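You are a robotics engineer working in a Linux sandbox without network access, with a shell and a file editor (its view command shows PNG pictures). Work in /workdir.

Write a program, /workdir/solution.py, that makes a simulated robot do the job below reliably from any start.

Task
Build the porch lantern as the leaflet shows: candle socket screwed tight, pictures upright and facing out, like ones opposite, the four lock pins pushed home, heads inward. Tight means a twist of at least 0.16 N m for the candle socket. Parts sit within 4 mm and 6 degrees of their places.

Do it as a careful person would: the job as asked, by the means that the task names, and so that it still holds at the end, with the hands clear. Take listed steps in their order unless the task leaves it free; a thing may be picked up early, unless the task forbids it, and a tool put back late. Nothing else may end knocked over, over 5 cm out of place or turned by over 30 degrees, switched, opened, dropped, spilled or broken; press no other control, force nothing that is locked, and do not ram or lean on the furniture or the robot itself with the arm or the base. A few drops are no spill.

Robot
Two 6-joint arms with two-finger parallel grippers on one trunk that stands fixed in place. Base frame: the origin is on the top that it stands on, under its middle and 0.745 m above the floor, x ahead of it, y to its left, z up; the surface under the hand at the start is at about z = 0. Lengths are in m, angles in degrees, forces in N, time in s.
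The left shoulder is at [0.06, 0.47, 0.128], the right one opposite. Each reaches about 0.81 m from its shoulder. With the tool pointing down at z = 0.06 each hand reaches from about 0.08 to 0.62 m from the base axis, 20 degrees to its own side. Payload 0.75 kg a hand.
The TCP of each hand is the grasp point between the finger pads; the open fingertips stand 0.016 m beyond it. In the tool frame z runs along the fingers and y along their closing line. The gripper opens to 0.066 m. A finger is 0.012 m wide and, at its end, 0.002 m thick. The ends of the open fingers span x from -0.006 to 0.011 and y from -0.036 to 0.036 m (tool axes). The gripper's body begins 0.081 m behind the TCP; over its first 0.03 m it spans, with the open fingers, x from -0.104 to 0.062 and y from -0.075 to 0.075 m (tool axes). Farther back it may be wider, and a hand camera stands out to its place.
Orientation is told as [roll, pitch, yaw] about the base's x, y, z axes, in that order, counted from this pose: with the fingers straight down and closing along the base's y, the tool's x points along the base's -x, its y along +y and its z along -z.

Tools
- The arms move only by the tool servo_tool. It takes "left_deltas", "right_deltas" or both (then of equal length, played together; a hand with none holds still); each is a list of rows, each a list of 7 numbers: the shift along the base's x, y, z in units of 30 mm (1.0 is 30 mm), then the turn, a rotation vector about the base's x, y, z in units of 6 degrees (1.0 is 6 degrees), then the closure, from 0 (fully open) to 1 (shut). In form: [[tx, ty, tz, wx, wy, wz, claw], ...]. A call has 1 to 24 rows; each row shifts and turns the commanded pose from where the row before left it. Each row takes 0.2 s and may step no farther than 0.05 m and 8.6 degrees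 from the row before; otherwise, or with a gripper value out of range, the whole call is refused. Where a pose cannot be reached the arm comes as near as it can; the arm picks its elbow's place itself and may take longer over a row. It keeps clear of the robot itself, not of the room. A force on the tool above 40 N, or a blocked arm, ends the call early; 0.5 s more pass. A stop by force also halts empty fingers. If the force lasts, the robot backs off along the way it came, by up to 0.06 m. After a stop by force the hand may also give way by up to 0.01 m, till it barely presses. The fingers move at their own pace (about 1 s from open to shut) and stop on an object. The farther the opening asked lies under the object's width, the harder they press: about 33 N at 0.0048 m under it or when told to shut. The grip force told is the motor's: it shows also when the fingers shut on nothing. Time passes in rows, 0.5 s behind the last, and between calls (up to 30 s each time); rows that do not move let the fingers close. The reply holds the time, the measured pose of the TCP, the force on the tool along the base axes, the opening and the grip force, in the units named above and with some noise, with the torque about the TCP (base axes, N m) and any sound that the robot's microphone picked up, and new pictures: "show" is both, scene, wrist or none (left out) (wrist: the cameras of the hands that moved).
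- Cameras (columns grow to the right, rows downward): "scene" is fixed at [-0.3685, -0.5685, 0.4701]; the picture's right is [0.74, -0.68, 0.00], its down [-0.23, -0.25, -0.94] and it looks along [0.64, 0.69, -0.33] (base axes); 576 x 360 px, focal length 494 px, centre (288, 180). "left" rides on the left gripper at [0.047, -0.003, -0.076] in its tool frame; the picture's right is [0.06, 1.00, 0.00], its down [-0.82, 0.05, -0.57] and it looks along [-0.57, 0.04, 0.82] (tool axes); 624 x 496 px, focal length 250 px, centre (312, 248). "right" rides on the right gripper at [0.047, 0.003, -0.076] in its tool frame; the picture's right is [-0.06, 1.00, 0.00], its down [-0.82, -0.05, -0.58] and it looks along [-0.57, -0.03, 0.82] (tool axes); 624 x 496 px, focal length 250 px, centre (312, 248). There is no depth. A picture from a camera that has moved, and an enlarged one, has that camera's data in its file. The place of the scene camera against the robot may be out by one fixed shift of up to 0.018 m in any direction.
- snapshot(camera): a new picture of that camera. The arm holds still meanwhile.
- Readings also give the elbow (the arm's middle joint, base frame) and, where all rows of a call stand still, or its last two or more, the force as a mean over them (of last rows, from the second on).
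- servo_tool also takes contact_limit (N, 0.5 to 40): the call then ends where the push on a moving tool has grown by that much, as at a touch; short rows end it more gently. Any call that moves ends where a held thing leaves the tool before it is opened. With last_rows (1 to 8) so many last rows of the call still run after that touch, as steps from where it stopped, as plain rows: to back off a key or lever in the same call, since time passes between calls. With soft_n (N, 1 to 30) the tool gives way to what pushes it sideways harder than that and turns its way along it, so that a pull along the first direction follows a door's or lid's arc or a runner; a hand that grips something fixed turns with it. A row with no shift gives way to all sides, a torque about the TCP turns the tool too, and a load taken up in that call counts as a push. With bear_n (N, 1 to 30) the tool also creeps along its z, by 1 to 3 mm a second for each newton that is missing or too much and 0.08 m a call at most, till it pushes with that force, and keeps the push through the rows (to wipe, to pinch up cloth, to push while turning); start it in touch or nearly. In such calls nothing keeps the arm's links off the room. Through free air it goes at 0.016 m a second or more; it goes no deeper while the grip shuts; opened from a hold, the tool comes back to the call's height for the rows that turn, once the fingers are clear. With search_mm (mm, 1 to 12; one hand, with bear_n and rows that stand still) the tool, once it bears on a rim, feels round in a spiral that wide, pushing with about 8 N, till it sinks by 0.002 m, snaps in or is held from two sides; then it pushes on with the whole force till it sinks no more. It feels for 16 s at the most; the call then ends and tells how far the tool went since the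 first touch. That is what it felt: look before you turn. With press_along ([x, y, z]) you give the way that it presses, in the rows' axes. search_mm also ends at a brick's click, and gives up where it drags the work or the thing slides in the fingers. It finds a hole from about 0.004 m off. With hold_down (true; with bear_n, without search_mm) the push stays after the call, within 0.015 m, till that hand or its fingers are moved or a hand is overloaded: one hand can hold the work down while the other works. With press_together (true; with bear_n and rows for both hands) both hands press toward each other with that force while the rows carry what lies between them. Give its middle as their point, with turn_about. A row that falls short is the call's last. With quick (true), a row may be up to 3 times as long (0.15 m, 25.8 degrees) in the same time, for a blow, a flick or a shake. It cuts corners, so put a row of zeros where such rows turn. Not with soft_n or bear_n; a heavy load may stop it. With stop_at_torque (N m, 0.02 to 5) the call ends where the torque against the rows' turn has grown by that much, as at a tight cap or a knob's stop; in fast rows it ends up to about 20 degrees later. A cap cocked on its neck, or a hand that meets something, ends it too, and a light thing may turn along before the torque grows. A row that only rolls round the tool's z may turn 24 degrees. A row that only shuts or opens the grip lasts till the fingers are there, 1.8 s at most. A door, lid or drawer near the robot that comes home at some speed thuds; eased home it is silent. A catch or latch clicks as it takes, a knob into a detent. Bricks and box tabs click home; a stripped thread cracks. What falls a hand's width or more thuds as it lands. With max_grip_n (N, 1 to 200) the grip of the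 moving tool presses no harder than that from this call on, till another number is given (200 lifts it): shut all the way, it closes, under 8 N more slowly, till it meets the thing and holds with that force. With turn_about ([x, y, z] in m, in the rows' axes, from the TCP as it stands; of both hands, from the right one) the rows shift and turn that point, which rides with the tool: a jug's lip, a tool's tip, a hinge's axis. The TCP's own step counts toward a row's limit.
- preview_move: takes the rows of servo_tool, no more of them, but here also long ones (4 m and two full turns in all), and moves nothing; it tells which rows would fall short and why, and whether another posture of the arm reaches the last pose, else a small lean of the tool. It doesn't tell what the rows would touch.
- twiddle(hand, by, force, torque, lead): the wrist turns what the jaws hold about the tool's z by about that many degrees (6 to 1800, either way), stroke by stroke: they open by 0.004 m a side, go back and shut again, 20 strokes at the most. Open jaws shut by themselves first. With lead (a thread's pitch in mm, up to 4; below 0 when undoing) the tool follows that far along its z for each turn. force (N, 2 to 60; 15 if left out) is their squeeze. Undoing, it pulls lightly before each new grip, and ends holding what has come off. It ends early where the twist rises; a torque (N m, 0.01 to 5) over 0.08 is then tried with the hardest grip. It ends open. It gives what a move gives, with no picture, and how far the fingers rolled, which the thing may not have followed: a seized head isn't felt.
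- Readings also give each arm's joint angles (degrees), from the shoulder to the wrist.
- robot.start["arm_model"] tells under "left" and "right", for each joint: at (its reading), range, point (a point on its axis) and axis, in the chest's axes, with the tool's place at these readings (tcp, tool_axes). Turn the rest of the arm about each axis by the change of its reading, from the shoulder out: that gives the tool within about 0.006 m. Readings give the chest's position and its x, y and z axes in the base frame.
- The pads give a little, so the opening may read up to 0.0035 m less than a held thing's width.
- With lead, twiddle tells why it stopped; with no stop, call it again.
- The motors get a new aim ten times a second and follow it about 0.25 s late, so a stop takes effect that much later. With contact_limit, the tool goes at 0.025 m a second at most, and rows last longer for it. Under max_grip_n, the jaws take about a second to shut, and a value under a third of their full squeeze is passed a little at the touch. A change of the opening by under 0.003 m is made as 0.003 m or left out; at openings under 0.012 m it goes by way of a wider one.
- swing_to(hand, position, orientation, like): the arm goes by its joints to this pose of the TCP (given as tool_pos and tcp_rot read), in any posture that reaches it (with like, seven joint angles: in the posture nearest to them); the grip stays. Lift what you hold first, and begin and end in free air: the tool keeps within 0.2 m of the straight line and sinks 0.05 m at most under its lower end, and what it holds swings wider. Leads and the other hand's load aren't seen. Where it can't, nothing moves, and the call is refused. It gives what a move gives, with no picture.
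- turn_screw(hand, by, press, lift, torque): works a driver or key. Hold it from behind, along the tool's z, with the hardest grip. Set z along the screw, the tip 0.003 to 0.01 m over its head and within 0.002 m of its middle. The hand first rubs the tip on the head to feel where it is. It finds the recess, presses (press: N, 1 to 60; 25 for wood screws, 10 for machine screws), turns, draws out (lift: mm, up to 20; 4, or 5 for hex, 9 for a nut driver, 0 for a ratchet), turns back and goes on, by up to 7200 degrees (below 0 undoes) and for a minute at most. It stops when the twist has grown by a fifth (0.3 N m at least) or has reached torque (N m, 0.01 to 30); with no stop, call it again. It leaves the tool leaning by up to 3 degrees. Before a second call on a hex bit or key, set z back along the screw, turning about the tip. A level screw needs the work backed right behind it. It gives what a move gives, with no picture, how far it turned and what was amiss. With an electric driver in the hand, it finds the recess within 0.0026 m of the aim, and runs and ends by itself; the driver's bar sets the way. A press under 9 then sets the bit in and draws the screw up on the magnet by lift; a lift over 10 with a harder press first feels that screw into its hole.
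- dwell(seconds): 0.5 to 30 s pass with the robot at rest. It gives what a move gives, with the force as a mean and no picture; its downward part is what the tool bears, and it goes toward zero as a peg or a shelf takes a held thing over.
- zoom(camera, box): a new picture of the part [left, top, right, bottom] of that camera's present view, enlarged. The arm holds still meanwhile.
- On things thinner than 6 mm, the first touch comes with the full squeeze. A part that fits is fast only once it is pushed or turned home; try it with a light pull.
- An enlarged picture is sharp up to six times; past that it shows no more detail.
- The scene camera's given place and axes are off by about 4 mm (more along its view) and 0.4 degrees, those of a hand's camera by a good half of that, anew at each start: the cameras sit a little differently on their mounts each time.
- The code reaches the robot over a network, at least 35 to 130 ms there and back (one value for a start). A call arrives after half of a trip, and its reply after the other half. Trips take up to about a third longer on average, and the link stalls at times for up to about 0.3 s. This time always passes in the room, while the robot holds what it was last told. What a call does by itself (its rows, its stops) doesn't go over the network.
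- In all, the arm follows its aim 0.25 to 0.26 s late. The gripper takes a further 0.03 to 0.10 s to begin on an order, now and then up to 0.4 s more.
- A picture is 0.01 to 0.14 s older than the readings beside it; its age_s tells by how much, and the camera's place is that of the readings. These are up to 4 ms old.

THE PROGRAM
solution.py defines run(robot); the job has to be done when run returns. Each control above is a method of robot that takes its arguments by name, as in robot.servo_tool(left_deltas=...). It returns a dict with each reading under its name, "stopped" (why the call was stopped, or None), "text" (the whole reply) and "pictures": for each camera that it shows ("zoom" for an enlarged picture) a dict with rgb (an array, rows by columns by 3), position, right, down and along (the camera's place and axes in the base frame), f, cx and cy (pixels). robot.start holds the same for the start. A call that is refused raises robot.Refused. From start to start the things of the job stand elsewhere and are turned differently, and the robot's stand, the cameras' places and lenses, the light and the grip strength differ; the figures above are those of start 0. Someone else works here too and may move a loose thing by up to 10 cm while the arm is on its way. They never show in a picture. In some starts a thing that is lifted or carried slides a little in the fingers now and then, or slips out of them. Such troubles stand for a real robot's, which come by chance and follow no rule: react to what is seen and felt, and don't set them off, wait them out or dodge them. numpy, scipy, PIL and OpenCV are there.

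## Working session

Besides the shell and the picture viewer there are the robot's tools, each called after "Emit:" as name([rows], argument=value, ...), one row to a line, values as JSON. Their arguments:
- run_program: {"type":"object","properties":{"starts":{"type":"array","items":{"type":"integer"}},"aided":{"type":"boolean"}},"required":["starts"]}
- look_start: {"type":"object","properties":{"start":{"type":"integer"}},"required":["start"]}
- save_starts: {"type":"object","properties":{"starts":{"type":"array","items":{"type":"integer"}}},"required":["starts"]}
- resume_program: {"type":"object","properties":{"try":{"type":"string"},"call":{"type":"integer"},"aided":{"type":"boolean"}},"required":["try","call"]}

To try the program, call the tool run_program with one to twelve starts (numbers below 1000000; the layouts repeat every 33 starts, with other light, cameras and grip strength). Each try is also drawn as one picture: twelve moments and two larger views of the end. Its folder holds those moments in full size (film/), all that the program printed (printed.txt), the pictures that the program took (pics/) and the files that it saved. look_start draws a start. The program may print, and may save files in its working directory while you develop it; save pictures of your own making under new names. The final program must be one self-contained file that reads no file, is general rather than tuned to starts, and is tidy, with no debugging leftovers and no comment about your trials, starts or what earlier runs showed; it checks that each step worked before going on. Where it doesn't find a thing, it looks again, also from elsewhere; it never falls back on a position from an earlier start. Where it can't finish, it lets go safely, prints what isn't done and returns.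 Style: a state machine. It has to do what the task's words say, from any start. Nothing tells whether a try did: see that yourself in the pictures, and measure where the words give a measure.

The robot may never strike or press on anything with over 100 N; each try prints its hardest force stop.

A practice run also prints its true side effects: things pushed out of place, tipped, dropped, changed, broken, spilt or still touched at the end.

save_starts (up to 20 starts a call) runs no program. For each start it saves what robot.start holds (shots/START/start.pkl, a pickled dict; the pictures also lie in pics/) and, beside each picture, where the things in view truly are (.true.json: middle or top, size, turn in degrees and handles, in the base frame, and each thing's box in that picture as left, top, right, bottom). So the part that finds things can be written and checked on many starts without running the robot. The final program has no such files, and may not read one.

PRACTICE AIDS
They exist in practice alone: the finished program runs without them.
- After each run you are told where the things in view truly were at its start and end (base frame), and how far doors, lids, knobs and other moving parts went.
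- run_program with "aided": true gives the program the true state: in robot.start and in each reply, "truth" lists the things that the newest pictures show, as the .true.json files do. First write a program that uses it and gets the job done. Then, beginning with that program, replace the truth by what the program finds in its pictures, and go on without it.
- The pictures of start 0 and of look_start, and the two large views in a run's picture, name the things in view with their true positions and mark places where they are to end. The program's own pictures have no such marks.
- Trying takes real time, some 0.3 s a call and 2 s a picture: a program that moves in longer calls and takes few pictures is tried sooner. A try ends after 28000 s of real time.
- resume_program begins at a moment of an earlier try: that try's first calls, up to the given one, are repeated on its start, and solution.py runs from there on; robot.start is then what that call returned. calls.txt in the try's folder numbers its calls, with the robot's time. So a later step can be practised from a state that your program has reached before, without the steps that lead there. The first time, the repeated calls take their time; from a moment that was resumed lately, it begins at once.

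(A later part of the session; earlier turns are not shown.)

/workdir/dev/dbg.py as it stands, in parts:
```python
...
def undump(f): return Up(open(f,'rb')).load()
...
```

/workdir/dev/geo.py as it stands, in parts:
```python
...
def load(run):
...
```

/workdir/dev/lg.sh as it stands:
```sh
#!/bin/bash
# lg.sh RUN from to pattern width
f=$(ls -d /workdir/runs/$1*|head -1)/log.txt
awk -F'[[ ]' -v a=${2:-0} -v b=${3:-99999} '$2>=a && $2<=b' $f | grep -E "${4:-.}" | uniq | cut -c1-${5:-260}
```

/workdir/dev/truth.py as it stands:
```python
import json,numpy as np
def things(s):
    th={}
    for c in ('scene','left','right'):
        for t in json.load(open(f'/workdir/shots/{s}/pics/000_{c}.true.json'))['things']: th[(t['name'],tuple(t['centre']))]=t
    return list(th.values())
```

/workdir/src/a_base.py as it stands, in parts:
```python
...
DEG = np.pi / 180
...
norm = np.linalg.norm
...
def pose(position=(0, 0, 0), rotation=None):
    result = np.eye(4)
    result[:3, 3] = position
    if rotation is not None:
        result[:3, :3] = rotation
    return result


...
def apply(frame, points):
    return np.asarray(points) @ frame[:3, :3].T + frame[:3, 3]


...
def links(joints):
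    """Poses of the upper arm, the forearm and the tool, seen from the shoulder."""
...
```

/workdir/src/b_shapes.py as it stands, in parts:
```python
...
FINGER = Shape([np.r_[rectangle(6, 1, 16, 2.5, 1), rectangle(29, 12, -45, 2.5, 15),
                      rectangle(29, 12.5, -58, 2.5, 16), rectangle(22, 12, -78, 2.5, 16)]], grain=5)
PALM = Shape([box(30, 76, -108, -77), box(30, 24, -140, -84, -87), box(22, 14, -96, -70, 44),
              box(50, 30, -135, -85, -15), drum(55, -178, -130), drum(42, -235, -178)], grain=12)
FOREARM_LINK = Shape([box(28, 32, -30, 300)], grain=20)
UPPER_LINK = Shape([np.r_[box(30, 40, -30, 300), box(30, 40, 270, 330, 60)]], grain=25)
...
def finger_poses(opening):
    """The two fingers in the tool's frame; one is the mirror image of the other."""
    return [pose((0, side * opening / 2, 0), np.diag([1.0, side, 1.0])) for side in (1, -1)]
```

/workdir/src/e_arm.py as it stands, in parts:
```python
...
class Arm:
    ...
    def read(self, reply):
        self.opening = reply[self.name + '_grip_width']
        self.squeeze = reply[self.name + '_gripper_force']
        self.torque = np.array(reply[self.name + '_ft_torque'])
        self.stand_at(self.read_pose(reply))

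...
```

```bash
cd /workdir; cat dev/dbg.py; cat dev/load.py; cat dev/fake.py; cat dev/plan.py; ls runs/034_start4 | head -30; ls runs/034_start4 | wc -l
```

```text
# ================= dev harness =================
import pickle,io,os,time,traceback,sys
cv2.setNumThreads(1)
np.set_printoptions(precision=2,suppress=True,linewidth=200)
G=globals();D=dict(n=0,pic=0,job=None,truth=None,t=0,t0=time.time())
class Pk(pickle.Pickler):
    def persistent_id(s,o):
        if isinstance(o,(Shape,Pattern)) or (isinstance(o,type) and G.get(o.__name__) is o):
            for k,v in G.items():
                if v is o: return k
            for k,v in PATTERNS.items():
                if v is o: return 'PATTERNS["%s"]'%k
                if v.shape is o: return 'PATTERNS["%s"].shape'%k
        if isinstance(o,Picture): return 'None'
        if isinstance(o,Grip):
            for sh,gs in GRIPS.items():
                if o in gs: return 'GRIPS[%s][%d]'%(s.persistent_id(sh),gs.index(o))
        if o is D.get('robot',D): return 'D.get("robot")'
class Up(pickle.Unpickler):
    def persistent_load(s,k): return eval(k,G)
def dump(o,f):
    with open(f,'wb') as h: Pk(h).dump(o)
def undump(f): return Up(open(f,'rb')).load()
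def log(*a):
    if D.get('robot') is None: return print(f"[{D['n']} p{D['pic']}]",*a,flush=True)
    with open('log.txt','a') as h: print(f"[{D['n']} p{D['pic']} {D['t']:.0f}s]",*a,file=h)
def say(*a): log(*a);print(f"[{D['n']} {D['t']:.0f}s]",*a,flush=True)
def six(v): return np.r_[v[:3]*1e3,v[3:]/DEG].round(1)
def nm(b): return b.name.replace(' ','')+(str([x for x in b.world.bodies if x.name==b.name].index(b)) if b.name in('post','panel','pin') else '')
def wrap(cls,name):
    old=getattr(cls,name)
    def deco(f): setattr(cls,name,lambda *a,**k: f(old,*a,**k))
    return deco
def overlay(p):
    if not hasattr(p,'im'): p.im=cv2.resize((255*(p.rgb[:,:,::-1]/255.)**.75).astype(np.uint8),None,fx=1.5,fy=1.5,interpolation=cv2.INTER_CUBIC)
    return p.im
def show(im,fit,s=1.5):
    for u,n,m in zip(fit.samples.pixels,fit.samples.normals,fit.matches):
        t=np.array([n[1],-n[0]])*1.5;a,b=((u-t+.5)*s-.5)*16,((u+t+.5)*s-.5)*16
        cv2.line(im,tuple(a.astype(int)),tuple(b.astype(int)),(0 if fit.good else 255,int(255*min(1,2*m)),int(255*min(1,2-2*m))),1,cv2.LINE_AA,4)
@wrap(Link,'call')
def _(old,s,name,**k):
    D['n']+=1;r=old(s,name,**k);D['t']=r.get('time',D['t']);D['reply']=r
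    if r.get('truth'): D['truth']=r['truth']
    if r['stopped']: log('STOPPED',name,r['stopped'])
    snd=[l for l in r['text'].split('\n') if l.strip() and not l.startswith(('left_','right_','time','chest','stopped','left joints allow','right joints allow')) and name not in('zoom','snapshot')]
    if snd: log(snd)
    return r
@wrap(Eyes,'shoot')
def _(old,s,*a,**k):
    p=old(s,*a,**k)
    if p is not None:
        D['pic']+=1;p.id=D['pic'];ok,enc=cv2.imencode('.png',p.rgb)
        dump((s.world,p.camera,dict(f=p.focal,cx=p.centre[0]+.5,cy=p.centre[1]+.5),enc),f'w{p.id:03d}.pkl');cv2.imwrite(f'o{p.id:03d}.jpg',overlay(p))
    return p
@wrap(World,'fit')
def _(old,s,p,b,*a,**k):
    e=inverse(p.camera.pose())@b.pose();f=old(s,p,b,*a,**k)
    if f:
        D.setdefault('fits',[]).append(f"{nm(b)} {f.count} {f.support:.2f} s{f.surprise:.1f}{'' if f.good else ' BAD'} {norm((f.relative-e)[:3]@np.r_[f.samples.points.mean(0),1])*1e3:.1f}")
        if not D.get('inm'): log(p.camera.name,'fit',D['fits'].pop())
        show(overlay(p),f)
        if hasattr(p,'id'): cv2.imwrite(f'o{p.id:03d}.jpg',p.im)
    return f
@wrap(World,'measure')
def _(old,s,p,*a,**k):
    D['inm']=1;D['fits']=[];r=old(s,p,*a,**k);D['inm']=0;log(f'o{getattr(p,"id",0):03d}',p.camera.name,'z%.1f'%(p.focal/p.camera.lens.focal),'|'.join(D['fits']));return r
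def reload_pic(f):
    w,cam,d,enc=undump(f);d['rgb']=cv2.imdecode(enc,1);return w,Picture(d,cam)
def report(job):
    for a in job.world.arms: log(a.name,'off',a.linkage.offsets/DEG,'sh',six(difference(a.nominal,a.shoulder.local)),'cam',six(difference(a.mount,a.camera.local)))
    log('; '.join(f"{nm(b)} {(b.middle()*1e3).round().astype(int)} {yaw_of(b.pose())/DEG:.0f}" if b.known else nm(b)+' ???' for b in job.world.bodies))
@wrap(Arm,'follow')
def _(old,s,path,*a,**k):
    s.lastlead=np.sign(path[-1]-([s.joints]+[p for p in path if p is not path[-1]])[-1])*k.get('free',True);r=old(s,path,*a,**k);s.lastlead=np.zeros(6);g=s.pose_at(path[-1]);rp=D['reply']
    log(' mv',s.name[0],len(path),'' if k.get('free',True) else 'C','at',(s.pose()[:3,3]*1e3).round(1),'miss',((s.pose()-g)[:3,3]*1e3).round(1),(turn_vector(s.pose()@inverse(g))/DEG).round(1),'F',rp[s.name+'_wrist_force'],'Mz',rp[s.name+'_ft_torque'][2],'w',round(s.opening*1e3,1),'eq',((s.joints-path[-1])/DEG).round(1).tolist(),'sag',(s.sag/DEG).round(1).tolist());return r
@wrap(Arm,'advance')
def _(old,s,goal,points,way,*a,**k):
    D['adv']=(s,apply(inverse(goal),points),points,way,[]);r=old(s,goal,points,way,*a,**k);o=D.pop('adv')[4]
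    log(' adv',s.name[0],'left %.1f'%(r*1e3),'(lat|left|F)',' '.join(o),'rot',(turn_vector(s.pose()@inverse(goal))/DEG).round(1),'w',round(s.opening*1e3,1));return r
@wrap(Arm,'send')
def _(old,s,rows,**k):
    q0=s.joints;r=old(s,rows,**k)
    if 'adv' in D:
        _,ri,pt,way,o=D['adv'];e=pt-apply(s.pose(),ri);l=e@way;o.append('%.1f|%.1f|%.0f'%(norm(e-np.outer(l,way),axis=1).max()*1e3,l.mean()*1e3,-np.array(D['reply'][s.name+'_wrist_force'])@way))
    elif not r:
        with open('moves.txt','a') as h: print(s.side,int(bool(s.held)),len(rows),*np.r_[q0,s.joints,solve_joints(s.command),getattr(s,'lastlead',np.zeros(6))].round(5),file=h)
    return r
@wrap(Arm,'set_opening')
def _(old,s,o,**k):
    a=s.pose();r=old(s,o,**k);log(' grip',s.name[0],round(o*1e3,1),'->',round(s.opening*1e3,1),s.squeeze,'shift',((s.pose()-a)[:3,3]*1e3).round(1));return r
def dm(m): return f"{nm(m.body)} {m.arm.name} grip{GRIPS[m.body.shape].index(m.grip) if m.grip in GRIPS[m.body.shape] else ''} lean{m.grip.lean} {(m.grip.pose[:3,3]*1e3).round()} -> {m.seat and (m.seat.home()[:3,3]*1e3).round()} short{m.short*1e3:.0f}"+(' THEN '+dm(m.then) if m.then else '')
@wrap(Planner,'best')
def _(old,s,*a,**k):
    t=time.process_time();r=old(s,*a,**k)
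    if not D.get('quiet'): log('PLAN %.1f'%r[0],r[1] and dm(r[1]),'%.0fs'%(time.process_time()-t))
    return r
@wrap(Seat,'doubt')
def _(old,s,b):
    r=old(s,b);log(' doubt %.2f'%(norm(r)*1e3),'miss',((apply(b.pose(),s.keys)-s.targets())*1e3).round(1).tolist() if s.mates else '','inhand',six(difference(inverse(D['job'].move.grip.pose),b.local)));return r
DEFAULTS=dict(move=None,failures=0,setbacks=0,strokes=0)
@wrap(Arm,'twist')
def _(old,s):
    r=old(s);log(' twist %.3f j6 %.1f'%(r,s.joints[5]/DEG));return r
def upgrade(job):
    job.setbacks=0
    if 'PATCH' in G: PATCH(job)
@wrap(Job,'verify')
def _(old,s):
    b=s.move.body
    try: return old(s)
    finally:
        if b.seat: log('SEATED',nm(b),six(difference(b.seat.home(),b.pose())),'dd %.2f'%(b.seat.depth_doubt(b)*1e3),'fast',b.fast,'base',(s.base.pose()[:2,3]*1e3).round(1),'%.1f'%(yaw_of(s.base.pose())/DEG))
@wrap(Job,'feed')
def _(old,s,*a,**k):
    r=old(s,*a,**k)
    if s.move.seat.mates and s.state=='insert' and k.get('guided'): s.move.seat.doubt(s.move.body)
    return r
@wrap(Job,'survey')
def _(old,s):
    try: return old(s)
    finally: report(s)
def run(robot):
    D['robot']=robot
    if RESUME:
        job,D['n'],D['pic']=undump(RESUME);job.link.robot=robot;upgrade(job)
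    else: job=Job(robot)
    D['job']=job
    for name in STATES:
        @wrap(Job,name)
        def _(old,s,*a,name=name):
            if not a:
                dump((s,D['n'],D['pic']),f"s{D['n']:04d}_{name}.pkl");log('==',name,f"real {time.time()-D['t0']:.0f} cpu {time.process_time():.0f}")
                if name=='approach': log('MOVE',dm(s.move))
                if STOP(s,name): raise KeyboardInterrupt
            try: return old(s,*a)
            except StepFailed as e: log('FAILED',name,e);raise
    try: job.run()
    except KeyboardInterrupt: pass
    except Exception: log(traceback.format_exc());say(' '.join(l.strip() for l in traceback.format_exc().split('\n') if '^' not in l and '~' not in l)[-400:])
    report(job);dump((job,D['n'],D['pic']),'end.pkl');say(f"END {job.state} real {time.time()-D['t0']:.0f} cpu {time.process_time():.0f}")
import sys,os
os.chdir('/workdir')
import glob
exec(''.join(open(f).read() for f in sorted(glob.glob('/workdir/src/*.py')))+open('/workdir/dev/dbg.py').read(),globals())
exec(open('/workdir/dev/load.py').read())
sys.path.insert(0,'/workdir/dev')
from truth import things
class FakeRobot:
    Refused=KeyError
    def __init__(s,k): s.start=pickle.load(open(f'/workdir/shots/{k}/start.pkl','rb'))
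def fake(k):
    job=Job(FakeRobot(k));T=things(k);S=spread(.5,.3);used=set()
    K={'lantern base':'base','battery candle':'candle','grooved post':'post','lock pin':'pin','maple panel':'panel','pine panel':'panel','lantern frame':'frame','candle socket':'socket','panel holder':'panel holder','post holder':'post holder'}
    for t in T:
        n=K.get(t['name'])
        if not n: continue
        b=next((b for b in job.world.bodies if b.name==n and not b.known),None)
        if b is None: continue
        c=np.array(t['centre']);c[2]=t['foot_top_z'][0]
        b.put(None,pose(c,rot_z(t['yaw']*DEG+np.pi*(n=='pin')))@pose({'post':(0,0,.022),'pin':(-.006,0,0)}.get(n,(0,0,0))),S)
        b.sunk={'post':.022,'panel':.018}.get(n,0);b.kind=t['name'].split()[0]
    P=[p for p in job.posts if p.known]
    if not job.holder.known and P: job.holder.put(None,pose(np.mean([p.pose()[:3,3] for p in P],0)*(1,1,0),P[0].pose()[:3,:3]),S)
    P=[p for p in job.panels if p.known]
    if not job.rack.known and P: job.rack.put(None,pose(np.mean([p.pose()[:3,3] for p in P],0)*(1,1,0),P[0].pose()[:3,:3]),S)
    job.leaflet.put(None,pose((max(.56,max(b.corners()[:,0].max() for b in job.world.bodies if b.known and -.14<b.middle()[1]<.3)+.045),.08,0)),S)
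    return job
def built(k,shift=(0,0)):
    job=fake(k);b=job.base;b.local=pose((*shift,0))@b.local
    for c,p in enumerate(job.posts): p.put(b,post_seat(b,c).home(),spread(.5,.3))
    for c,p in enumerate(job.panels): p.put(b,panel_seat(b,job.posts,c).home(),spread(.5,.3))
    job.frame.put(b,frame_seat(b,job.posts,0).home(),spread(.5,.3));job.socket.known=job.candle.known=False
    return job
exec(open('/workdir/dev/fake.py').read())
S=spread(.5,.3);D['quiet']=1
d=lambda m:f"{m.arm.name[0]}{m.grip.lean}"+(f"s{m.short*1e3:.0f}" if m.short else '')+('P' if isinstance(m.grip,Pinch) else '')
@wrap(Planner,'best')
def _(old,s):
    r=old(s);D['c']=r[0];D['tries']=D.get('tries',0)+1;return r
def do(job,bodies,seats,out):
    bodies=[b for b in bodies if b.known and b.seat is None];s=''
    if not bodies: out.append('-');return
    for rep in range(5):
        D['tries']=0;m=plan_move(job.world,bodies,seats,0)
        for a in job.world.arms: a.held=None
        if m is None: s+='NONE';m=Move(bodies[0],None,None,seats[0]);break
        if not rep: s=f"{D['c']:.1f}"+'!'*(D['tries']-1)+':'
        if m.then:
            s+=d(m)+'>';bodies=[m.body];a=m.then.arm;a.held,a.grip=m.body,m.then.grip;m.body.put(a.tool,a.pose()@inverse(a.grip.pose),S);continue
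        if m.seat.parent is None: s+=f"{d(m)}T";m.body.put(None,m.seat.home(),S);m.body.sunk=0;continue
        s+=d(m);break
    else: s+='LOOP';m.seat=seats[0]
    m.body.put(m.seat.parent,m.seat.home(),S);m.body.seat=m.seat
    if m.body.shape is PIN and m.short:
        p=Planner(job.world,[m.body],[m.seat]).finish(m.seat,m.short);s+='/'+(d(p) if p else 'NOPINCH')
    out.append(s)
    return m
for k in eval(sys.argv[1]):
    job=fake(k);out=[];t=time.time();b=job.base
    m=plan_drag(job.world,b)
    if m: out.append('DRAG%s%s'%(d(m),((m.seat.home()-b.pose())[:2,3]*1e3).round()));b.local=m.seat.home()
    do(job,[job.socket],socket_seats(b),out)
    if not job.socket.known: job.socket.put(b,socket_seats(b)[0].home(),S)
    do(job,[job.candle],candle_seats(job.socket),out);out.append('|')
    for p in job.pins:
        m=p.known and plan_clearing(job.world,p,b,[*job.posts,*job.panels,job.frame])
        if m: out.append('CLEAR%s%s'%(d(m),(m.seat.home()[:2,3]*1e3).round()));p.local=m.seat.home()
    seats=[post_seat(b,c) for c in range(4)];posts=[None]*4;free=list(seats)
    for _ in range(4):
        m=do(job,job.posts,free,out)
        if m: posts[seats.index(m.seat)]=m.body;free.remove(m.seat)
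    if None in posts: print(k,' '.join(out));continue
    out.append('|');q=int(np.argmin([Planner(job.world,[job.frame],[frame_seat(b,posts,q),frame_seat(b,posts,q+2)]).best()[0] for q in (0,1)])) if job.frame.known else 0
    for kind,qq in(('maple',q),('pine',1-q)):
        free=[panel_seat(b,posts,s) for s in(qq,qq+2)]
        for _ in range(2):
            m=do(job,[p for p in job.panels if getattr(p,'kind','')==kind],free,out)
            if m: free.remove(m.seat)
    out.append('|');do(job,[job.frame],[frame_seat(b,posts,q),frame_seat(b,posts,q+2)],out);out.append('|')
    if not job.frame.known: job.frame.put(b,frame_seat(b,posts,q).home(),S)
    free=[pin_seat(p) for p in posts]
    for i,p in enumerate(job.pins):
        if not p.known: p.put(None,pose((.3,.6,0)),S)
    for _ in range(4):
        m=do(job,job.pins,free,out)
        if m: free.remove(m.seat)
    print(k,(b.pose()[:2,3]*1e3).round().astype(int),'%.0f'%(yaw_of(b.pose())/DEG%90),' '.join(out),f'{time.time()-t:.0f}s',flush=True)
calls.txt
end.pkl
film
film.png
log.txt
moves.txt
o001.jpg
o002.jpg
o003.jpg
o004.jpg
o005.jpg
o006.jpg
o007.jpg
o008.jpg
o009.jpg
o010.jpg
o011.jpg
o012.jpg
o013.jpg
o014.jpg
o015.jpg
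o016.jpg
o017.jpg
o018.jpg
o019.jpg
o020.jpg
o021.jpg
o022.jpg
o023.jpg
o024.jpg
758
```

```bash
cd /workdir; for s in 4 9 19 6; do echo "#### $s"; grep -E "FAILED|SEATED" runs/034_start$s/log.txt | cut -c1-200 | head -70; done
```

```text
#### 4
[205 p56 405s] FAILED insert the socket did not go in
[408 p67 701s] SEATED socket [ 0.  -0.   0.7  0.2  0.1 -0. ] dd 0.36 fast True base [314.5  45.7] 80.9
[465 p75 786s] SEATED candle [-0.2 -0.2  0.9 -0.1 -0.1 -0.6] dd 0.39 fast True base [314.5  45.6] 80.9
[539 p89 897s] SEATED post3 [ 0.  -0.1  0.2  0.  -0.   0.1] dd 0.40 fast True base [314.5  45.7] 81.0
[593 p97 965s] SEATED post2 [-0.1 -0.2 -0.1  0.  -0.1  0.5] dd 0.54 fast True base [314.7  45.7] 80.9
[649 p105 1039s] SEATED post1 [ 0.   0.1  0.4 -0.1  0.1  0. ] dd 0.63 fast True base [314.5  46. ] 80.7
[712 p113 1113s] SEATED post0 [-0.1  0.1  0.2  0.  -0.  -0.2] dd 0.60 fast True base [314.6  45.6] 80.9
[856 p139 1324s] SEATED panel3 [-0.   0.1  1.9 -0.2 -0.   0.1] dd 0.45 fast True base [314.5  45.7] 80.9
[984 p163 1499s] SEATED panel0 [-0.1 -0.2  0.1  0.3  0.2  0.5] dd 0.34 fast True base [314.4  45.7] 81.0
[1085 p179 1624s] SEATED panel1 [ 0.4 -0.1  0.   0.2 -0.1  0.1] dd 0.28 fast True base [314.1  45.7] 81.0
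[1214 p203 1804s] SEATED panel2 [ 0.   0.   0.4 -0.  -0.1 -0. ] dd 0.82 fast True base [314.1  45.4] 80.9
[1276 p214 1880s] SEATED frame [-0.7  0.6  0.3 -0.1  0.1  0. ] dd 0.36 fast True base [314.2  45.4] 80.9
[1328 p223 1947s] SEATED pin1 [-13.6   0.4   0.1  -0.4  -0.7  -1.3] dd 0.81 fast False base [314.2  45.4] 81.0
[1356 p226 1990s] SEATED pin1 [-0.6 -0.2  0.1 -0.1 -1.3 -2. ] dd 0.22 fast True base [314.3  45.5] 80.9
[1398 p236 2061s] FAILED align the right arm was stopped on its way: out of reach
[1451 p245 2125s] SEATED pin2 [-21.1  -0.2  -0.1   0.6  -0.5  -0.1] dd 0.44 fast False base [314.1  45.7] 80.8
[1480 p248 2174s] SEATED pin2 [-0.2 -0.   0.1 -0.4 -0.6 -0. ] dd 0.24 fast True base [314.1  45.4] 80.8
[1535 p256 2244s] SEATED pin3 [-12.3   0.4   0.1  -0.5   0.1  -0.2] dd 0.69 fast False base [314.1  44.7] 81.0
[1560 p259 2283s] SEATED pin3 [-0.7 -0.   0.2  0.  -1.7  0.1] dd 0.22 fast True base [314.   44.7] 80.9
[1626 p274 2373s] SEATED pin0 [-18.3   0.4  -0.1  -1.2   0.3   0.1] dd 0.36 fast False base [313.6  45.2] 80.7
[1651 p277 2415s] SEATED pin0 [-0.3 -0.1  0.   0.3 -1.1  0.9] dd 0.25 fast True base [313.7  45.2] 80.8
#### 9
[282 p55 454s] SEATED socket [0.  0.1 0.4 0.1 0.1 0. ] dd 0.39 fast True base [378.3 125.3] 15.9
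[340 p63 539s] SEATED candle [-0.6 -0.1  1.1 -0.1 -0.2 -0.2] dd 0.50 fast True base [378.3 125.6] 16.1
[452 p79 702s] SEATED post3 [ 0.  -0.1 -0.1 -0.1 -0.1  0.6] dd 0.50 fast True base [378.3 124.7] 16.2
[508 p87 778s] SEATED post0 [-0.   0.   0.1 -0.  -0.2 -0.1] dd 0.64 fast True base [378.3 125. ] 16.1
[571 p95 859s] SEATED post2 [ 0.   0.   0.2  0.1  0.1 -0.1] dd 0.64 fast True base [379.  124.8] 15.5
[576 p96 871s] FAILED approach the post does not stand as planned
[642 p105 945s] SEATED post1 [ 0.1 -0.1 -0.2 -0.  -0.1  0. ] dd 0.36 fast True base [378.8 124.1] 15.8
[676 p115 1004s] FAILED study_panels the pictures on the panels were not made out
[838 p144 1218s] SEATED panel0 [ 0.6  0.4  0.3  0.1 -0.  -0.1] dd 0.21 fast True base [378.7 124.5] 15.9
[907 p153 1327s] FAILED carry no free way for the left arm
[973 p165 1414s] SEATED panel3 [ 0.   0.1  4.1 -0.2  0.   0.1] dd 0.48 fast False base [378.7 125.1] 15.7
[1003 p168 1452s] SEATED panel3 [ 0.   0.   4.8 -0.   0.  -0.3] dd 0.74 fast False base [378.8 124.8] 15.8
[1003 p168 1452s] FAILED verify the panel stands 5 mm out
[1031 p171 1488s] SEATED panel3 [ 0.  -0.   3.1  0.1  0.1 -0.3] dd 0.59 fast False base [378.3 124.6] 15.8
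[1031 p171 1488s] FAILED verify the panel stands 3 mm out
[1056 p173 1521s] SEATED panel3 [ 0.  -0.1  4.8  0.1  0.  -0.2] dd 0.87 fast False base [378.7 124.8] 15.9
[1056 p173 1521s] FAILED verify the panel stands 5 mm out
[1086 p176 1558s] SEATED panel3 [ 0.1 -0.4  2.7 -0.   0.1 -0.3] dd 0.62 fast False base [378.7 124.8] 15.8
[1086 p176 1558s] FAILED verify the panel stands 3 mm out
[1116 p180 1588s] SEATED panel3 [ 0.  -0.2  0.2  0.1 -0.  -0.4] dd 0.23 fast True base [378.7 124.8] 15.9
[1217 p197 1712s] SEATED panel1 [-0.1 -0.4  1.9 -0.1 -0.1  0.4] dd 0.54 fast True base [378.9 124.9] 16.0
[1276 p204 1809s] FAILED grasp the right arm was stopped on its way: out of reach
[1355 p218 1904s] SEATED panel2 [ 0.   0.1  2.3 -0.1  0.   0.1] dd 0.63 fast True base [378.8 124.7] 16.1
[1414 p230 1981s] SEATED frame [ 0.6 -0.3  0.  -0.1  0.1  0. ] dd 0.26 fast True base [379.  124.7] 15.7
[1485 p245 2071s] SEATED pin3 [-12.3  -0.3   0.1   0.5   0.3   1.3] dd 0.77 fast False base [379.  124.6] 15.7
[1516 p248 2120s] SEATED pin3 [-0.5 -0.2  0.   1.  -1.4 -1.6] dd 0.22 fast True base [379.  124.8] 15.8
[1572 p257 2189s] SEATED pin1 [-17.5   0.2   0.1  -0.4  -0.5  -0.2] dd 0.54 fast False base [378.9 124.4] 15.7
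[1597 p260 2226s] SEATED pin1 [-0.3 -0.2  0.   0.3 -0.7 -0.1] dd 0.22 fast True base [378.9 124.6] 15.7
[1659 p274 2304s] FAILED insert the pin did not go in
[1715 p285 2370s] SEATED pin2 [-20.8  -0.6  -0.1   2.8  -0.1   0.9] dd 0.34 fast False base [379.1 124.9] 15.7
[1743 p288 2420s] SEATED pin2 [-0.6 -0.1  0.2  0.6 -1.1  0.8] dd 0.23 fast True base [379.  124.9] 15.8
[1803 p299 2497s] SEATED pin0 [-18.2   0.3   0.1  -0.7   0.9   0.3] dd 0.56 fast False base [378.5 125.1] 16.0
[1831 p302 2544s] SEATED pin0 [-0.3 -0.2  0.   0.3 -1.4 -0.2] dd 0.25 fast True base [378.4 125.2] 15.9
#### 19
[176 p58 357s] FAILED survey the candle was not found
[430 p88 734s] SEATED socket [-0.1  0.1  0.3 -0.1  0.2  0. ] dd 0.38 fast True base [433.6 220.9] 62.8
[484 p96 803s] SEATED candle [ 0.6 -0.3  1.2  0.1  0.1  0.7] dd 0.51 fast True base [433.9 220.7] 62.8
[550 p107 912s] SEATED post3 [ 0.1 -0.  -0.  -0.   0.1  0.1] dd 0.58 fast True base [433.5 220.6] 62.9
[604 p115 981s] SEATED post0 [ 0.  -0.  -0.2 -0.  -0.  -0.2] dd 0.66 fast True base [433.5 220.7] 62.9
[666 p123 1052s] SEATED post2 [ 0.1 -0.   0.7 -0.1 -0.  -0.1] dd 0.62 fast True base [433.8 220.3] 62.8
[727 p131 1119s] SEATED post1 [ 0.1 -0.2  0.4  0.1 -0.  -0. ] dd 0.57 fast True base [433.9 220.4] 62.9
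[860 p155 1292s] SEATED panel0 [ 0.6 -0.3  0.6 -0.   0.  -0.6] dd 0.24 fast True base [433.7 220.6] 62.8
[1013 p179 1516s] SEATED panel3 [-0.   0.   0.2 -0.1  0.1  0. ] dd 0.59 fast True base [433.8 220.6] 62.7
[1119 p191 1641s] SEATED panel1 [ 0.  -0.4  5.8 -0.   0.  -0.8] dd 0.75 fast False base [433.9 220.6] 62.6
[1119 p191 1641s] FAILED verify the panel stands 6 mm out
[1150 p195 1679s] SEATED panel1 [ 0.3 -0.2  0.4 -0.   0.1 -0.8] dd 0.28 fast True base [433.9 220.4] 62.6
[1285 p213 1860s] SEATED panel2 [ 0.   0.   1.9 -0.1  0.  -0.7] dd 0.63 fast True base [434.1 220.1] 62.6
[1346 p222 1940s] SEATED frame [ 0.4  0.1  0.3  0.   0.2 -0.2] dd 0.36 fast True base [433.9 220.5] 62.6
[1409 p232 2020s] SEATED pin2 [-19.1  -0.2   0.    1.3  -1.2  -0.3] dd 0.30 fast False base [433.5 219.8] 62.6
[1438 p235 2062s] SEATED pin2 [-0.7 -0.1  0.1  0.3 -1.4 -0.7] dd 0.22 fast True base [433.7 219.7] 62.6
[1490 p245 2127s] SEATED pin0 [-17.3   0.    0.1   1.5   0.4   0.2] dd 0.37 fast False base [434.1 219.5] 63.0
[1513 p247 2162s] FAILED pinch the pin did not go home
[1521 p249 2176s] FAILED approach the pin is not where it was
[1529 p251 2190s] FAILED approach the pin is not where it was
[1537 p253 2205s] FAILED approach the pin is not where it was
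[1544 p255 2212s] FAILED approach the pin is not where it was
[1551 p257 2218s] FAILED approach the pin is not where it was
[1558 p259 2226s] FAILED approach the pin is not where it was
[1566 p261 2240s] FAILED approach the pin is not where it was
#### 6
[147 p48 281s] FAILED carry the right arm was stopped on its way: out of reach
[366 p64 601s] SEATED socket [ 0.1  0.   0.4  0.  -0.1 -0. ] dd 0.37 fast True base [344.2 172.2] 7.2
[424 p72 689s] SEATED candle [-0.4 -0.6  0.8  0.1 -0.1  0.3] dd 0.50 fast True base [344.4 172.4] 7.4
[490 p83 798s] SEATED post3 [-0.1 -0.   0.5 -0.1 -0.1  0.5] dd 0.60 fast True base [344.2 171.9] 7.1
[555 p91 880s] SEATED post0 [ 0.  -0.1 -0.1  0.  -0.1 -0.2] dd 0.64 fast True base [344.2 171.8] 7.5
[617 p99 958s] SEATED post2 [ 0.1 -0.   0.6  0.1  0.2  0.2] dd 0.65 fast True base [344.5 171.6] 6.9
[680 p107 1033s] SEATED post1 [-0.   0.2  0.6  0.1  0.   0. ] dd 0.61 fast True base [344.2 171.2] 7.1
[758 p126 1167s] FAILED align swing_to was refused: it found no way there; nothing moved
[761 p126 1169s] FAILED recover swing_to was refused: it found no way there; nothing moved
[764 p126 1171s] FAILED recover swing_to was refused: it found no way there; nothing moved
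[767 p126 1173s] FAILED recover swing_to was refused: it found no way there; nothing moved
[770 p126 1175s] FAILED recover swing_to was refused: it found no way there; nothing moved
[773 p126 1177s] FAILED recover swing_to was refused: it found no way there; nothing moved
[776 p126 1179s] FAILED recover swing_to was refused: it found no way there; nothing moved
[779 p126 1180s] FAILED recover swing_to was refused: it found no way there; nothing moved
```

```bash
cd /workdir; ls runs/034_start4/film; grep -n "out of reach" -h runs/034_start*/log.txt | cut -c1-420
```

```text
00_0s.png
01_54s.png
02_111s.png
03_225s.png
04_363s.png
05_565s.png
06_801s.png
07_988s.png
08_1220s.png
09_1672s.png
10_2055s.png
11_2430s.png
971:[1397 p236 2060s] ["right hand out of reach, approached as far as the arm can: row 4 (row 4: the arm would meet the robot's body; short by 0.005 m and 4.0 degrees)"]
973:[1398 p236 2061s] FAILED align the right arm was stopped on its way: out of reach
100:[146 p48 281s] ["right hand out of reach, approached as far as the arm can: row 15 (row 15: the arm would meet the robot's body; short by 0.015 m and 2.0 degrees)"]
102:[147 p48 281s] FAILED carry the right arm was stopped on its way: out of reach
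550:[757 p126 1167s] ["right hand out of reach, approached as far as the arm can: row 2 (row 2: the arm would meet the robot's body; short by 0.014 m and 0.0 degrees)"]
885:[1275 p204 1808s] ["right hand out of reach, approached as far as the arm can: row 7 (row 7: the arm would meet the robot's body; short by 0.008 m and 0.0 degrees)"]
887:[1276 p204 1809s] FAILED grasp the right arm was stopped on its way: out of reach
```

View /workdir/runs/034_start4/film.png

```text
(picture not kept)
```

```bash
cd /workdir; cat > /tmp/t1.py <<'E'
exec(open('/workdir/dev/load.py').read())
import re
rows=[]
for f in glob.glob('runs/03[234]_start*/moves.txt'):
    for l in open(f):
        v=np.array(l.split(),float); rows.append((v[0],v[15:21],f))
stops=[]
for r,n in (('034_start4',1397),('034_start6',146),('034_start6',757),('034_start9',1275)):
    f=min((g for g in glob.glob(f'runs/{r}/s*.pkl') if int(g.split('/s')[-1][:4])>=n),key=lambda g:int(g.split('/s')[-1][:4]))
    job=undump(f)[0];stops.append(job.right.joints);print(f,job.right.joints/DEG,job.right.pose()[:3,3])
def cloud(side,q):
    sh=pose((0.06,side*.47,.128));u,fo,t=(sh@l for l in links(q))
    return np.vstack([apply(t,PALM.skin),apply(fo,FOREARM_LINK.skin),apply(u,UPPER_LINK.skin)]+[apply(t@g,FINGER.skin[::5]) for g in finger_poses(.04)])
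near=[]
for s,q,f in rows:
    c=cloud(s,q);c=c[(np.abs(c[:,1])<.12)&(c[:,0]<.12)]
    if len(c): near.append((c,s,f))
print(len(rows),len(near))
def dist(c,lean,z0=0.05):
    d=np.array([-np.sin(lean),0,np.cos(lean)]);p=c-(0,0,z0);t=np.clip(p@d,-z0,1);return norm(p-np.outer(t,d),axis=1).min()
for lean in (0,10,15,20,25,30,35):
    a=[dist(cloud(-1,q),lean*DEG)*1e3 for q in stops];b=np.sort([dist(c,lean*DEG)*1e3 for c,_,_ in near])
    print(lean,np.round(a),b[:12].round())
E
python /tmp/t1.py; python - <<'E'
import pickle
s=pickle.load(open('/workdir/shots/6/start.pkl','rb'));print([k for k in s]);print(s['arm_model'].keys())
E
grep -l "scene" /dev/null; grep -E "o[0-9]+ scene z1.0" runs/034_start*/log.txt | head
```

```text
runs/034_start4/s1398_recover.pkl [101.01  29.84  63.86 -65.68  99.91  78.49] [0.15 0.01 0.26]
runs/034_start6/s0147_recover.pkl [ 92.73  14.64 121.35 -92.87  26.35 115.57] [ 0.13 -0.    0.06]
runs/034_start6/s0758_recover.pkl [101.08  38.75  48.32 -71.23  83.01  63.75] [0.14 0.12 0.27]
runs/034_start9/s1276_recover.pkl [107.89   7.48  93.99 -66.59  60.95  85.02] [0.08 0.03 0.28]
867 85
0 [ 2. 29.  3.  2.] [1. 1. 2. 3. 3. 3. 3. 4. 4. 5. 5. 7.]
10 [ 5. 35.  4.  5.] [ 1.  3.  4.  6. 11. 30. 34. 37. 40. 43. 44. 45.]
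15 [ 3. 37.  7.  4.] [11. 12. 17. 23. 28. 41. 48. 49. 50. 52. 54. 58.]
20 [15. 39. 29. 20.] [39. 39. 40. 44. 45. 48. 55. 57. 58. 59. 62. 67.]
25 [38. 41. 45. 41.] [54. 58. 59. 59. 60. 64. 64. 65. 67. 68. 70. 76.]
30 [61. 42. 67. 62.] [60. 62. 63. 68. 69. 75. 78. 80. 80. 84. 84. 94.]
35 [85. 44. 88. 82.] [ 63.  63.  66.  67.  70.  74.  83.  89.  90.  98. 101. 106.]
['stopped', 'text', 'time', 'left_tool_pos', 'left_tcp_rot', 'left_wrist_force', 'left_ft_torque', 'left_grip_width', 'left_gripper_force', 'left_joint angles', 'left_elbow', 'right_tool_pos', 'right_tcp_rot', 'right_wrist_force', 'right_ft_torque', 'right_grip_width', 'right_gripper_force', 'right_joint angles', 'right_elbow', 'chest position', 'chest axes', 'pictures', 'arm_model']
dict_keys(['left', 'right'])
```

```bash
cd /workdir; dev/lg.sh 034_start9 935 1117 "MOVE|adv|SEATED|grip|==|o[0-9]+ " 330 | grep -v "stops so far" | sed 's/real [0-9]* cpu [0-9]*//' | awk '{ if ($4 ~ /^o[0-9]/) { n=split($0,a,"|"); s=$1" "$4" "$5" "$6; for(i=1;i<=n;i++) if (a[i] ~ /panel3/) { sub(/.*panel3/,"panel3",a[i]); s=s" "a[i] }; print s } else print }' | cut -c1-300
```

```text
[936 p163 1379s]  adv l left 0.6 (lat|left|F) 0.5|12.8|7 2.1|9.7|7 1.0|6.5|7 0.8|4.4|7 0.8|0.6|6 rot [ 0.1  0.2 -0.2] w 3.9
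[937 o164 left z1.6 panel3 113 0.87 s0.5 0.9
[947 p164 1389s]  adv l left -1.1 (lat|left|F) 1.8|17.7|6 1.4|15.0|5 0.6|12.2|5 0.7|10.9|6 0.6|8.0|6 1.2|6.0|5 0.8|4.0|5 0.6|1.7|4 0.9|0.9|5 0.7|-1.1|5 rot [-0.2  0.2 -0.1] w 3.9
[947 p164 1389s] == press 
[965 p164 1407s]  adv l left -1.1 (lat|left|F) 1.1|71.0|4 1.0|67.2|4 1.5|61.9|5 1.6|55.5|4 1.9|50.8|3 2.6|45.5|2 1.8|41.4|3 1.3|37.9|3 2.1|31.8|2 1.9|27.9|4 2.4|23.2|3 2.0|20.4|3 1.9|16.3|3 1.4|14.2|4 1.2|12.2|3 1.4|8.3|4 1.7|1.7|4 2.2|-1.1|4 rot [-1.3  0.3  0.1] w 3.9
[965 p164 1407s] == release 
[967 p164 1409s]  grip l 13.0 -> 12.7 0.1 shift [-0.2  0.  -0.2]
[972 p164 1414s]  adv l left 0.8 (lat|left|F) 2.0|22.5|1 1.4|16.5|3 3.2|12.6|3 2.7|5.2|2 1.9|0.8|3 rot [0.8 0.1 0.1] w 12.7
[972 p164 1414s] == verify 
[973 o165 left z2.0 panel3 37 0.60 s0.5 4.0 panel3 40 0.55 s0.5 4.1
[973 p165 1414s] SEATED panel3 [ 0.   0.1  4.1 -0.2  0.   0.1] dd 0.48 fast False base [378.7 125.1] 15.7
[973 p165 1414s] == choose 
[973 p165 1414s] == approach 
[973 p165 1414s] MOVE panel3 left grip10 lean16 [ -0.   0. 142.] -> [395.  67.  34.] short0
[977 p165 1424s]  grip l 19.0 -> 18.7 0.1 shift [-0.5 -0.   0.2]
[980 o166 left z1.9 panel3 100 0.86 s0.9 0.9
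[984 o167 left z1.6 panel3 171 0.92 s1.4 0.2
[984 p167 1433s] == grasp 
[992 p167 1442s]  adv l left -0.0 (lat|left|F) 1.6|19.7|3 1.2|16.7|3 1.6|13.5|3 0.9|10.3|3 1.2|7.8|3 0.7|4.7|3 0.2|1.8|2 0.7|-0.0|3 rot [-0.3 -0.1 -0.3] w 18.7
[993 p167 1443s]  grip l 0.0 -> 3.9 33.4 shift [-0.3  0.5 -0.4]
[993 p167 1443s] == press 
[995 p167 1445s]  adv l left 8.1 (lat|left|F) 1.9|8.1|8 2.9|8.1|9 rot [-1.2 -1.  -0.5] w 3.9
[995 p167 1445s] == release 
[997 p167 1448s]  grip l 13.0 -> 12.7 0.1 shift [ 0.1 -0.2  0.2]
[1002 p167 1452s]  adv l left -0.7 (lat|left|F) 0.9|21.6|4 0.5|14.7|5 0.3|8.3|5 1.5|2.8|5 0.8|-0.7|6 rot [0.1 0.  0.1] w 12.7
[1002 p167 1452s] == verify 
[1003 o168 left z1.6 panel3 102 0.89 s1.2 4.8
[1003 p168 1452s] SEATED panel3 [ 0.   0.   4.8 -0.   0.  -0.3] dd 0.74 fast False base [378.8 124.8] 15.8
[1003 p168 1452s] == recover 
[1005 p168 1455s] == choose 
[1005 p168 1455s] == approach 
[1005 p168 1455s] MOVE panel3 left grip130 lean-16 [ -5.   0. 141.] -> [395.  67.  34.] short0
[1006 p168 1456s]  grip l 19.0 -> 18.7 0.0 shift [-0.  -0.8 -0.7]
[1010 o169 left z2.0 panel3 121 0.88 s0.6 0.9
[1013 o170 left z1.5 panel3 174 0.82 s1.5 1.0
[1013 p170 1470s] == grasp 
[1020 p170 1477s]  adv l left 0.3 (lat|left|F) 1.6|19.4|4 0.3|15.3|4 0.1|11.4|3 0.8|7.5|3 0.3|5.9|3 1.0|1.8|4 1.0|0.3|2 rot [-0.1 -0.  -0. ] w 18.7
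[1021 p170 1479s]  grip l 0.0 -> 3.9 33.6 shift [0.  0.2 0.1]
[1021 p170 1479s] == press 
[1023 p170 1481s]  adv l left 8.1 (lat|left|F) 2.1|8.1|7 3.0|8.1|8 rot [-0.8 -0.7 -0.6] w 3.9
[1023 p170 1481s] == release 
[1025 p170 1483s]  grip l 13.0 -> 12.7 0.1 shift [-0.1 -0.   0.1]
[1030 p170 1488s]  adv l left -2.0 (lat|left|F) 1.7|22.9|5 1.3|15.6|5 0.3|8.7|5 0.6|3.7|5 0.5|-2.0|4 rot [-0.  -0.1  0.2] w 12.7
[1030 p170 1488s] == verify 
[1031 o171 left z1.6 panel3 151 0.80 s0.8 3.0
[1031 p171 1488s] SEATED panel3 [ 0.  -0.   3.1  0.1  0.1 -0.3] dd 0.59 fast False base [378.3 124.6] 15.8
[1031 p171 1488s] == recover 
[1033 p171 1490s] == choose 
[1033 p171 1490s] == approach 
[1033 p171 1490s] MOVE panel3 left grip5 lean8 [  1.   0. 142.] -> [395.  67.  34.] short0
[1034 p171 1492s]  grip l 19.0 -> 18.7 0.1 shift [-0.   0.2  0.1]
[1038 o172 left z1.6 panel3 118 0.91 s0.4 0.2
[1038 p172 1502s] == grasp 
[1046 p172 1511s]  adv l left -0.7 (lat|left|F) 1.1|25.6|-2 1.3|24.5|3 1.4|20.2|4 1.2|17.0|5 0.2|9.3|5 0.3|7.7|6 0.2|3.0|5 0.7|-0.7|4 rot [ 0.2  0.1 -0.1] w 18.7
[1047 p172 1512s]  grip l 0.0 -> 3.9 33.0 shift [-0.2 -0.2 -0.1]
[1047 p172 1512s] == press 
[1049 p172 1514s]  adv l left 6.7 (lat|left|F) 1.4|6.7|13 2.3|6.7|16 rot [-0.7 -0.6 -0.2] w 3.9
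[1049 p172 1514s] == release 
[1051 p172 1517s]  grip l 13.0 -> 12.7 0.0 shift [-0.  -0.2 -0.1]
[1055 p172 1521s]  adv l left 0.1 (lat|left|F) 1.4|22.9|5 1.5|13.9|6 0.8|4.3|5 1.3|0.1|7 rot [-0.4 -0.2  0.2] w 12.7
[1055 p172 1521s] == verify 
[1056 o173 left z1.6 panel3 118 0.92 s1.3 4.9
[1056 p173 1521s] SEATED panel3 [ 0.  -0.1  4.8  0.1  0.  -0.2] dd 0.87 fast False base [378.7 124.8] 15.9
[1056 p173 1521s] == recover 
[1058 p173 1523s] == choose 
[1058 p173 1523s] == approach 
[1058 p173 1523s] MOVE panel3 left grip137 lean-24 [ 11.   0. 140.] -> [395.  67.  34.] short0
[1059 p173 1525s]  grip l 19.0 -> 18.7 0.1 shift [ 0.3 -0.3 -0.1]
[1064 o174 left z2.1 panel3 176 0.79 s0.5 0.3
[1067 o175 left z1.6 panel3 183 0.82 s0.4 0.1
[1067 p175 1539s] == grasp 
[1074 p175 1546s]  adv l left 0.4 (lat|left|F) 1.7|17.1|2 2.1|15.1|3 0.6|10.9|1 0.7|8.2|1 1.2|5.8|1 1.0|3.9|1 0.4|0.4|2 rot [-0.4  0.  -0. ] w 18.7
[1075 p175 1548s]  grip l 0.0 -> 3.9 32.9 shift [-0.  -0.1 -1.8]
[1075 p175 1548s] == press 
[1077 p175 1550s]  adv l left 8.5 (lat|left|F) 2.1|8.6|1 2.7|8.5|9 rot [-0.9 -0.5 -0.3] w 3.9
[1077 p175 1550s] == release 
[1079 p175 1552s]  grip l 13.0 -> 12.7 0.1 shift [ 0.  -0.   0.2]
[1085 p175 1558s]  adv l left 0.2 (lat|left|F) 2.2|24.3|4 0.7|18.2|5 0.9|12.1|5 1.5|8.4|6 0.5|3.8|6 0.2|0.2|6 rot [0.5 0.2 0.3] w 12.7
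[1085 p175 1558s] == verify 
[1086 o176 left z1.6 panel3 146 0.72 s1.1 2.8 panel3 143 0.72 s0.9 3.0
[1086 p176 1558s] SEATED panel3 [ 0.1 -0.4  2.7 -0.   0.1 -0.3] dd 0.62 fast False base [378.7 124.8] 15.8
[1086 p176 1558s] == recover 
[1088 p176 1560s] == choose 
[1088 p176 1560s] == approach 
[1088 p176 1560s] MOVE panel3 left grip130 lean-16 [ -5.   0. 141.] -> [395.  67.  34.] short0
[1089 p176 1562s]  grip l 19.0 -> 18.7 0.0 shift [0.1 0.2 0.2]
[1092 o177 left z2.0 panel3 154 0.72 s0.9 0.5 panel3 154 0.73 s0.4 0.5
[1096 o178 left z1.5 panel3 130 0.89 s0.5 0.2
[1096 p178 1569s] == grasp 
[1103 p178 1576s]  adv l left 1.1 (lat|left|F) 1.0|18.4|4 1.3|15.8|5 0.5|11.9|4 1.4|8.2|3 0.6|7.2|3 0.2|4.1|4 0.3|1.1|3 rot [-0.2 -0.1 -0. ] w 18.7
[1104 p178 1578s]  grip l 0.0 -> 3.9 32.5 shift [-0.1  0.1 -1.4]
[1104 p178 1578s] == press 
[1106 p178 1580s]  adv l left 6.9 (lat|left|F) 3.1|6.8|9 3.2|6.9|11 rot [-1.3 -0.7 -0.5] w 3.9
[1106 p178 1580s] == release 
[1108 p178 1582s]  grip l 13.0 -> 12.7 0.1 shift [-0.3 -0.   0.4]
[1114 p178 1588s]  adv l left 1.1 (lat|left|F) 0.9|18.9|4 0.8|16.3|5 0.9|9.1|6 0.7|3.2|6 0.2|2.2|5 0.7|1.1|5 rot [ 0.4  0.2 -0. ] w 12.7
[1114 p178 1588s] == verify 
[1115 o179 left z1.5 panel3 123 0.92 s1.0 1.6
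[1116 o180 scene z5.5 panel3 60 0.95 s0.4 1.4
[1116 p180 1588s] SEATED panel3 [ 0.  -0.2  0.2  0.1 -0.  -0.4] dd 0.23 fast True base [378.7 124.8] 15.9
[1116 p180 1588s] == choose 
[1116 p180 1588s] PLAN 2.6 panel1 left grip25 lean40 [ -5.   0. 141.] -> [321. 108.  34.] short32 5s
[1116 p180 1588s] == approach 
[1116 p180 1588s] MOVE panel1 left grip25 lean40 [ -5.   0. 141.] -> [321. 108.  34.] short32
[1117 p180 1596s]  grip l 19.0 -> 18.7 0.1 shift [ 1.2 -0.9  2.3]
```

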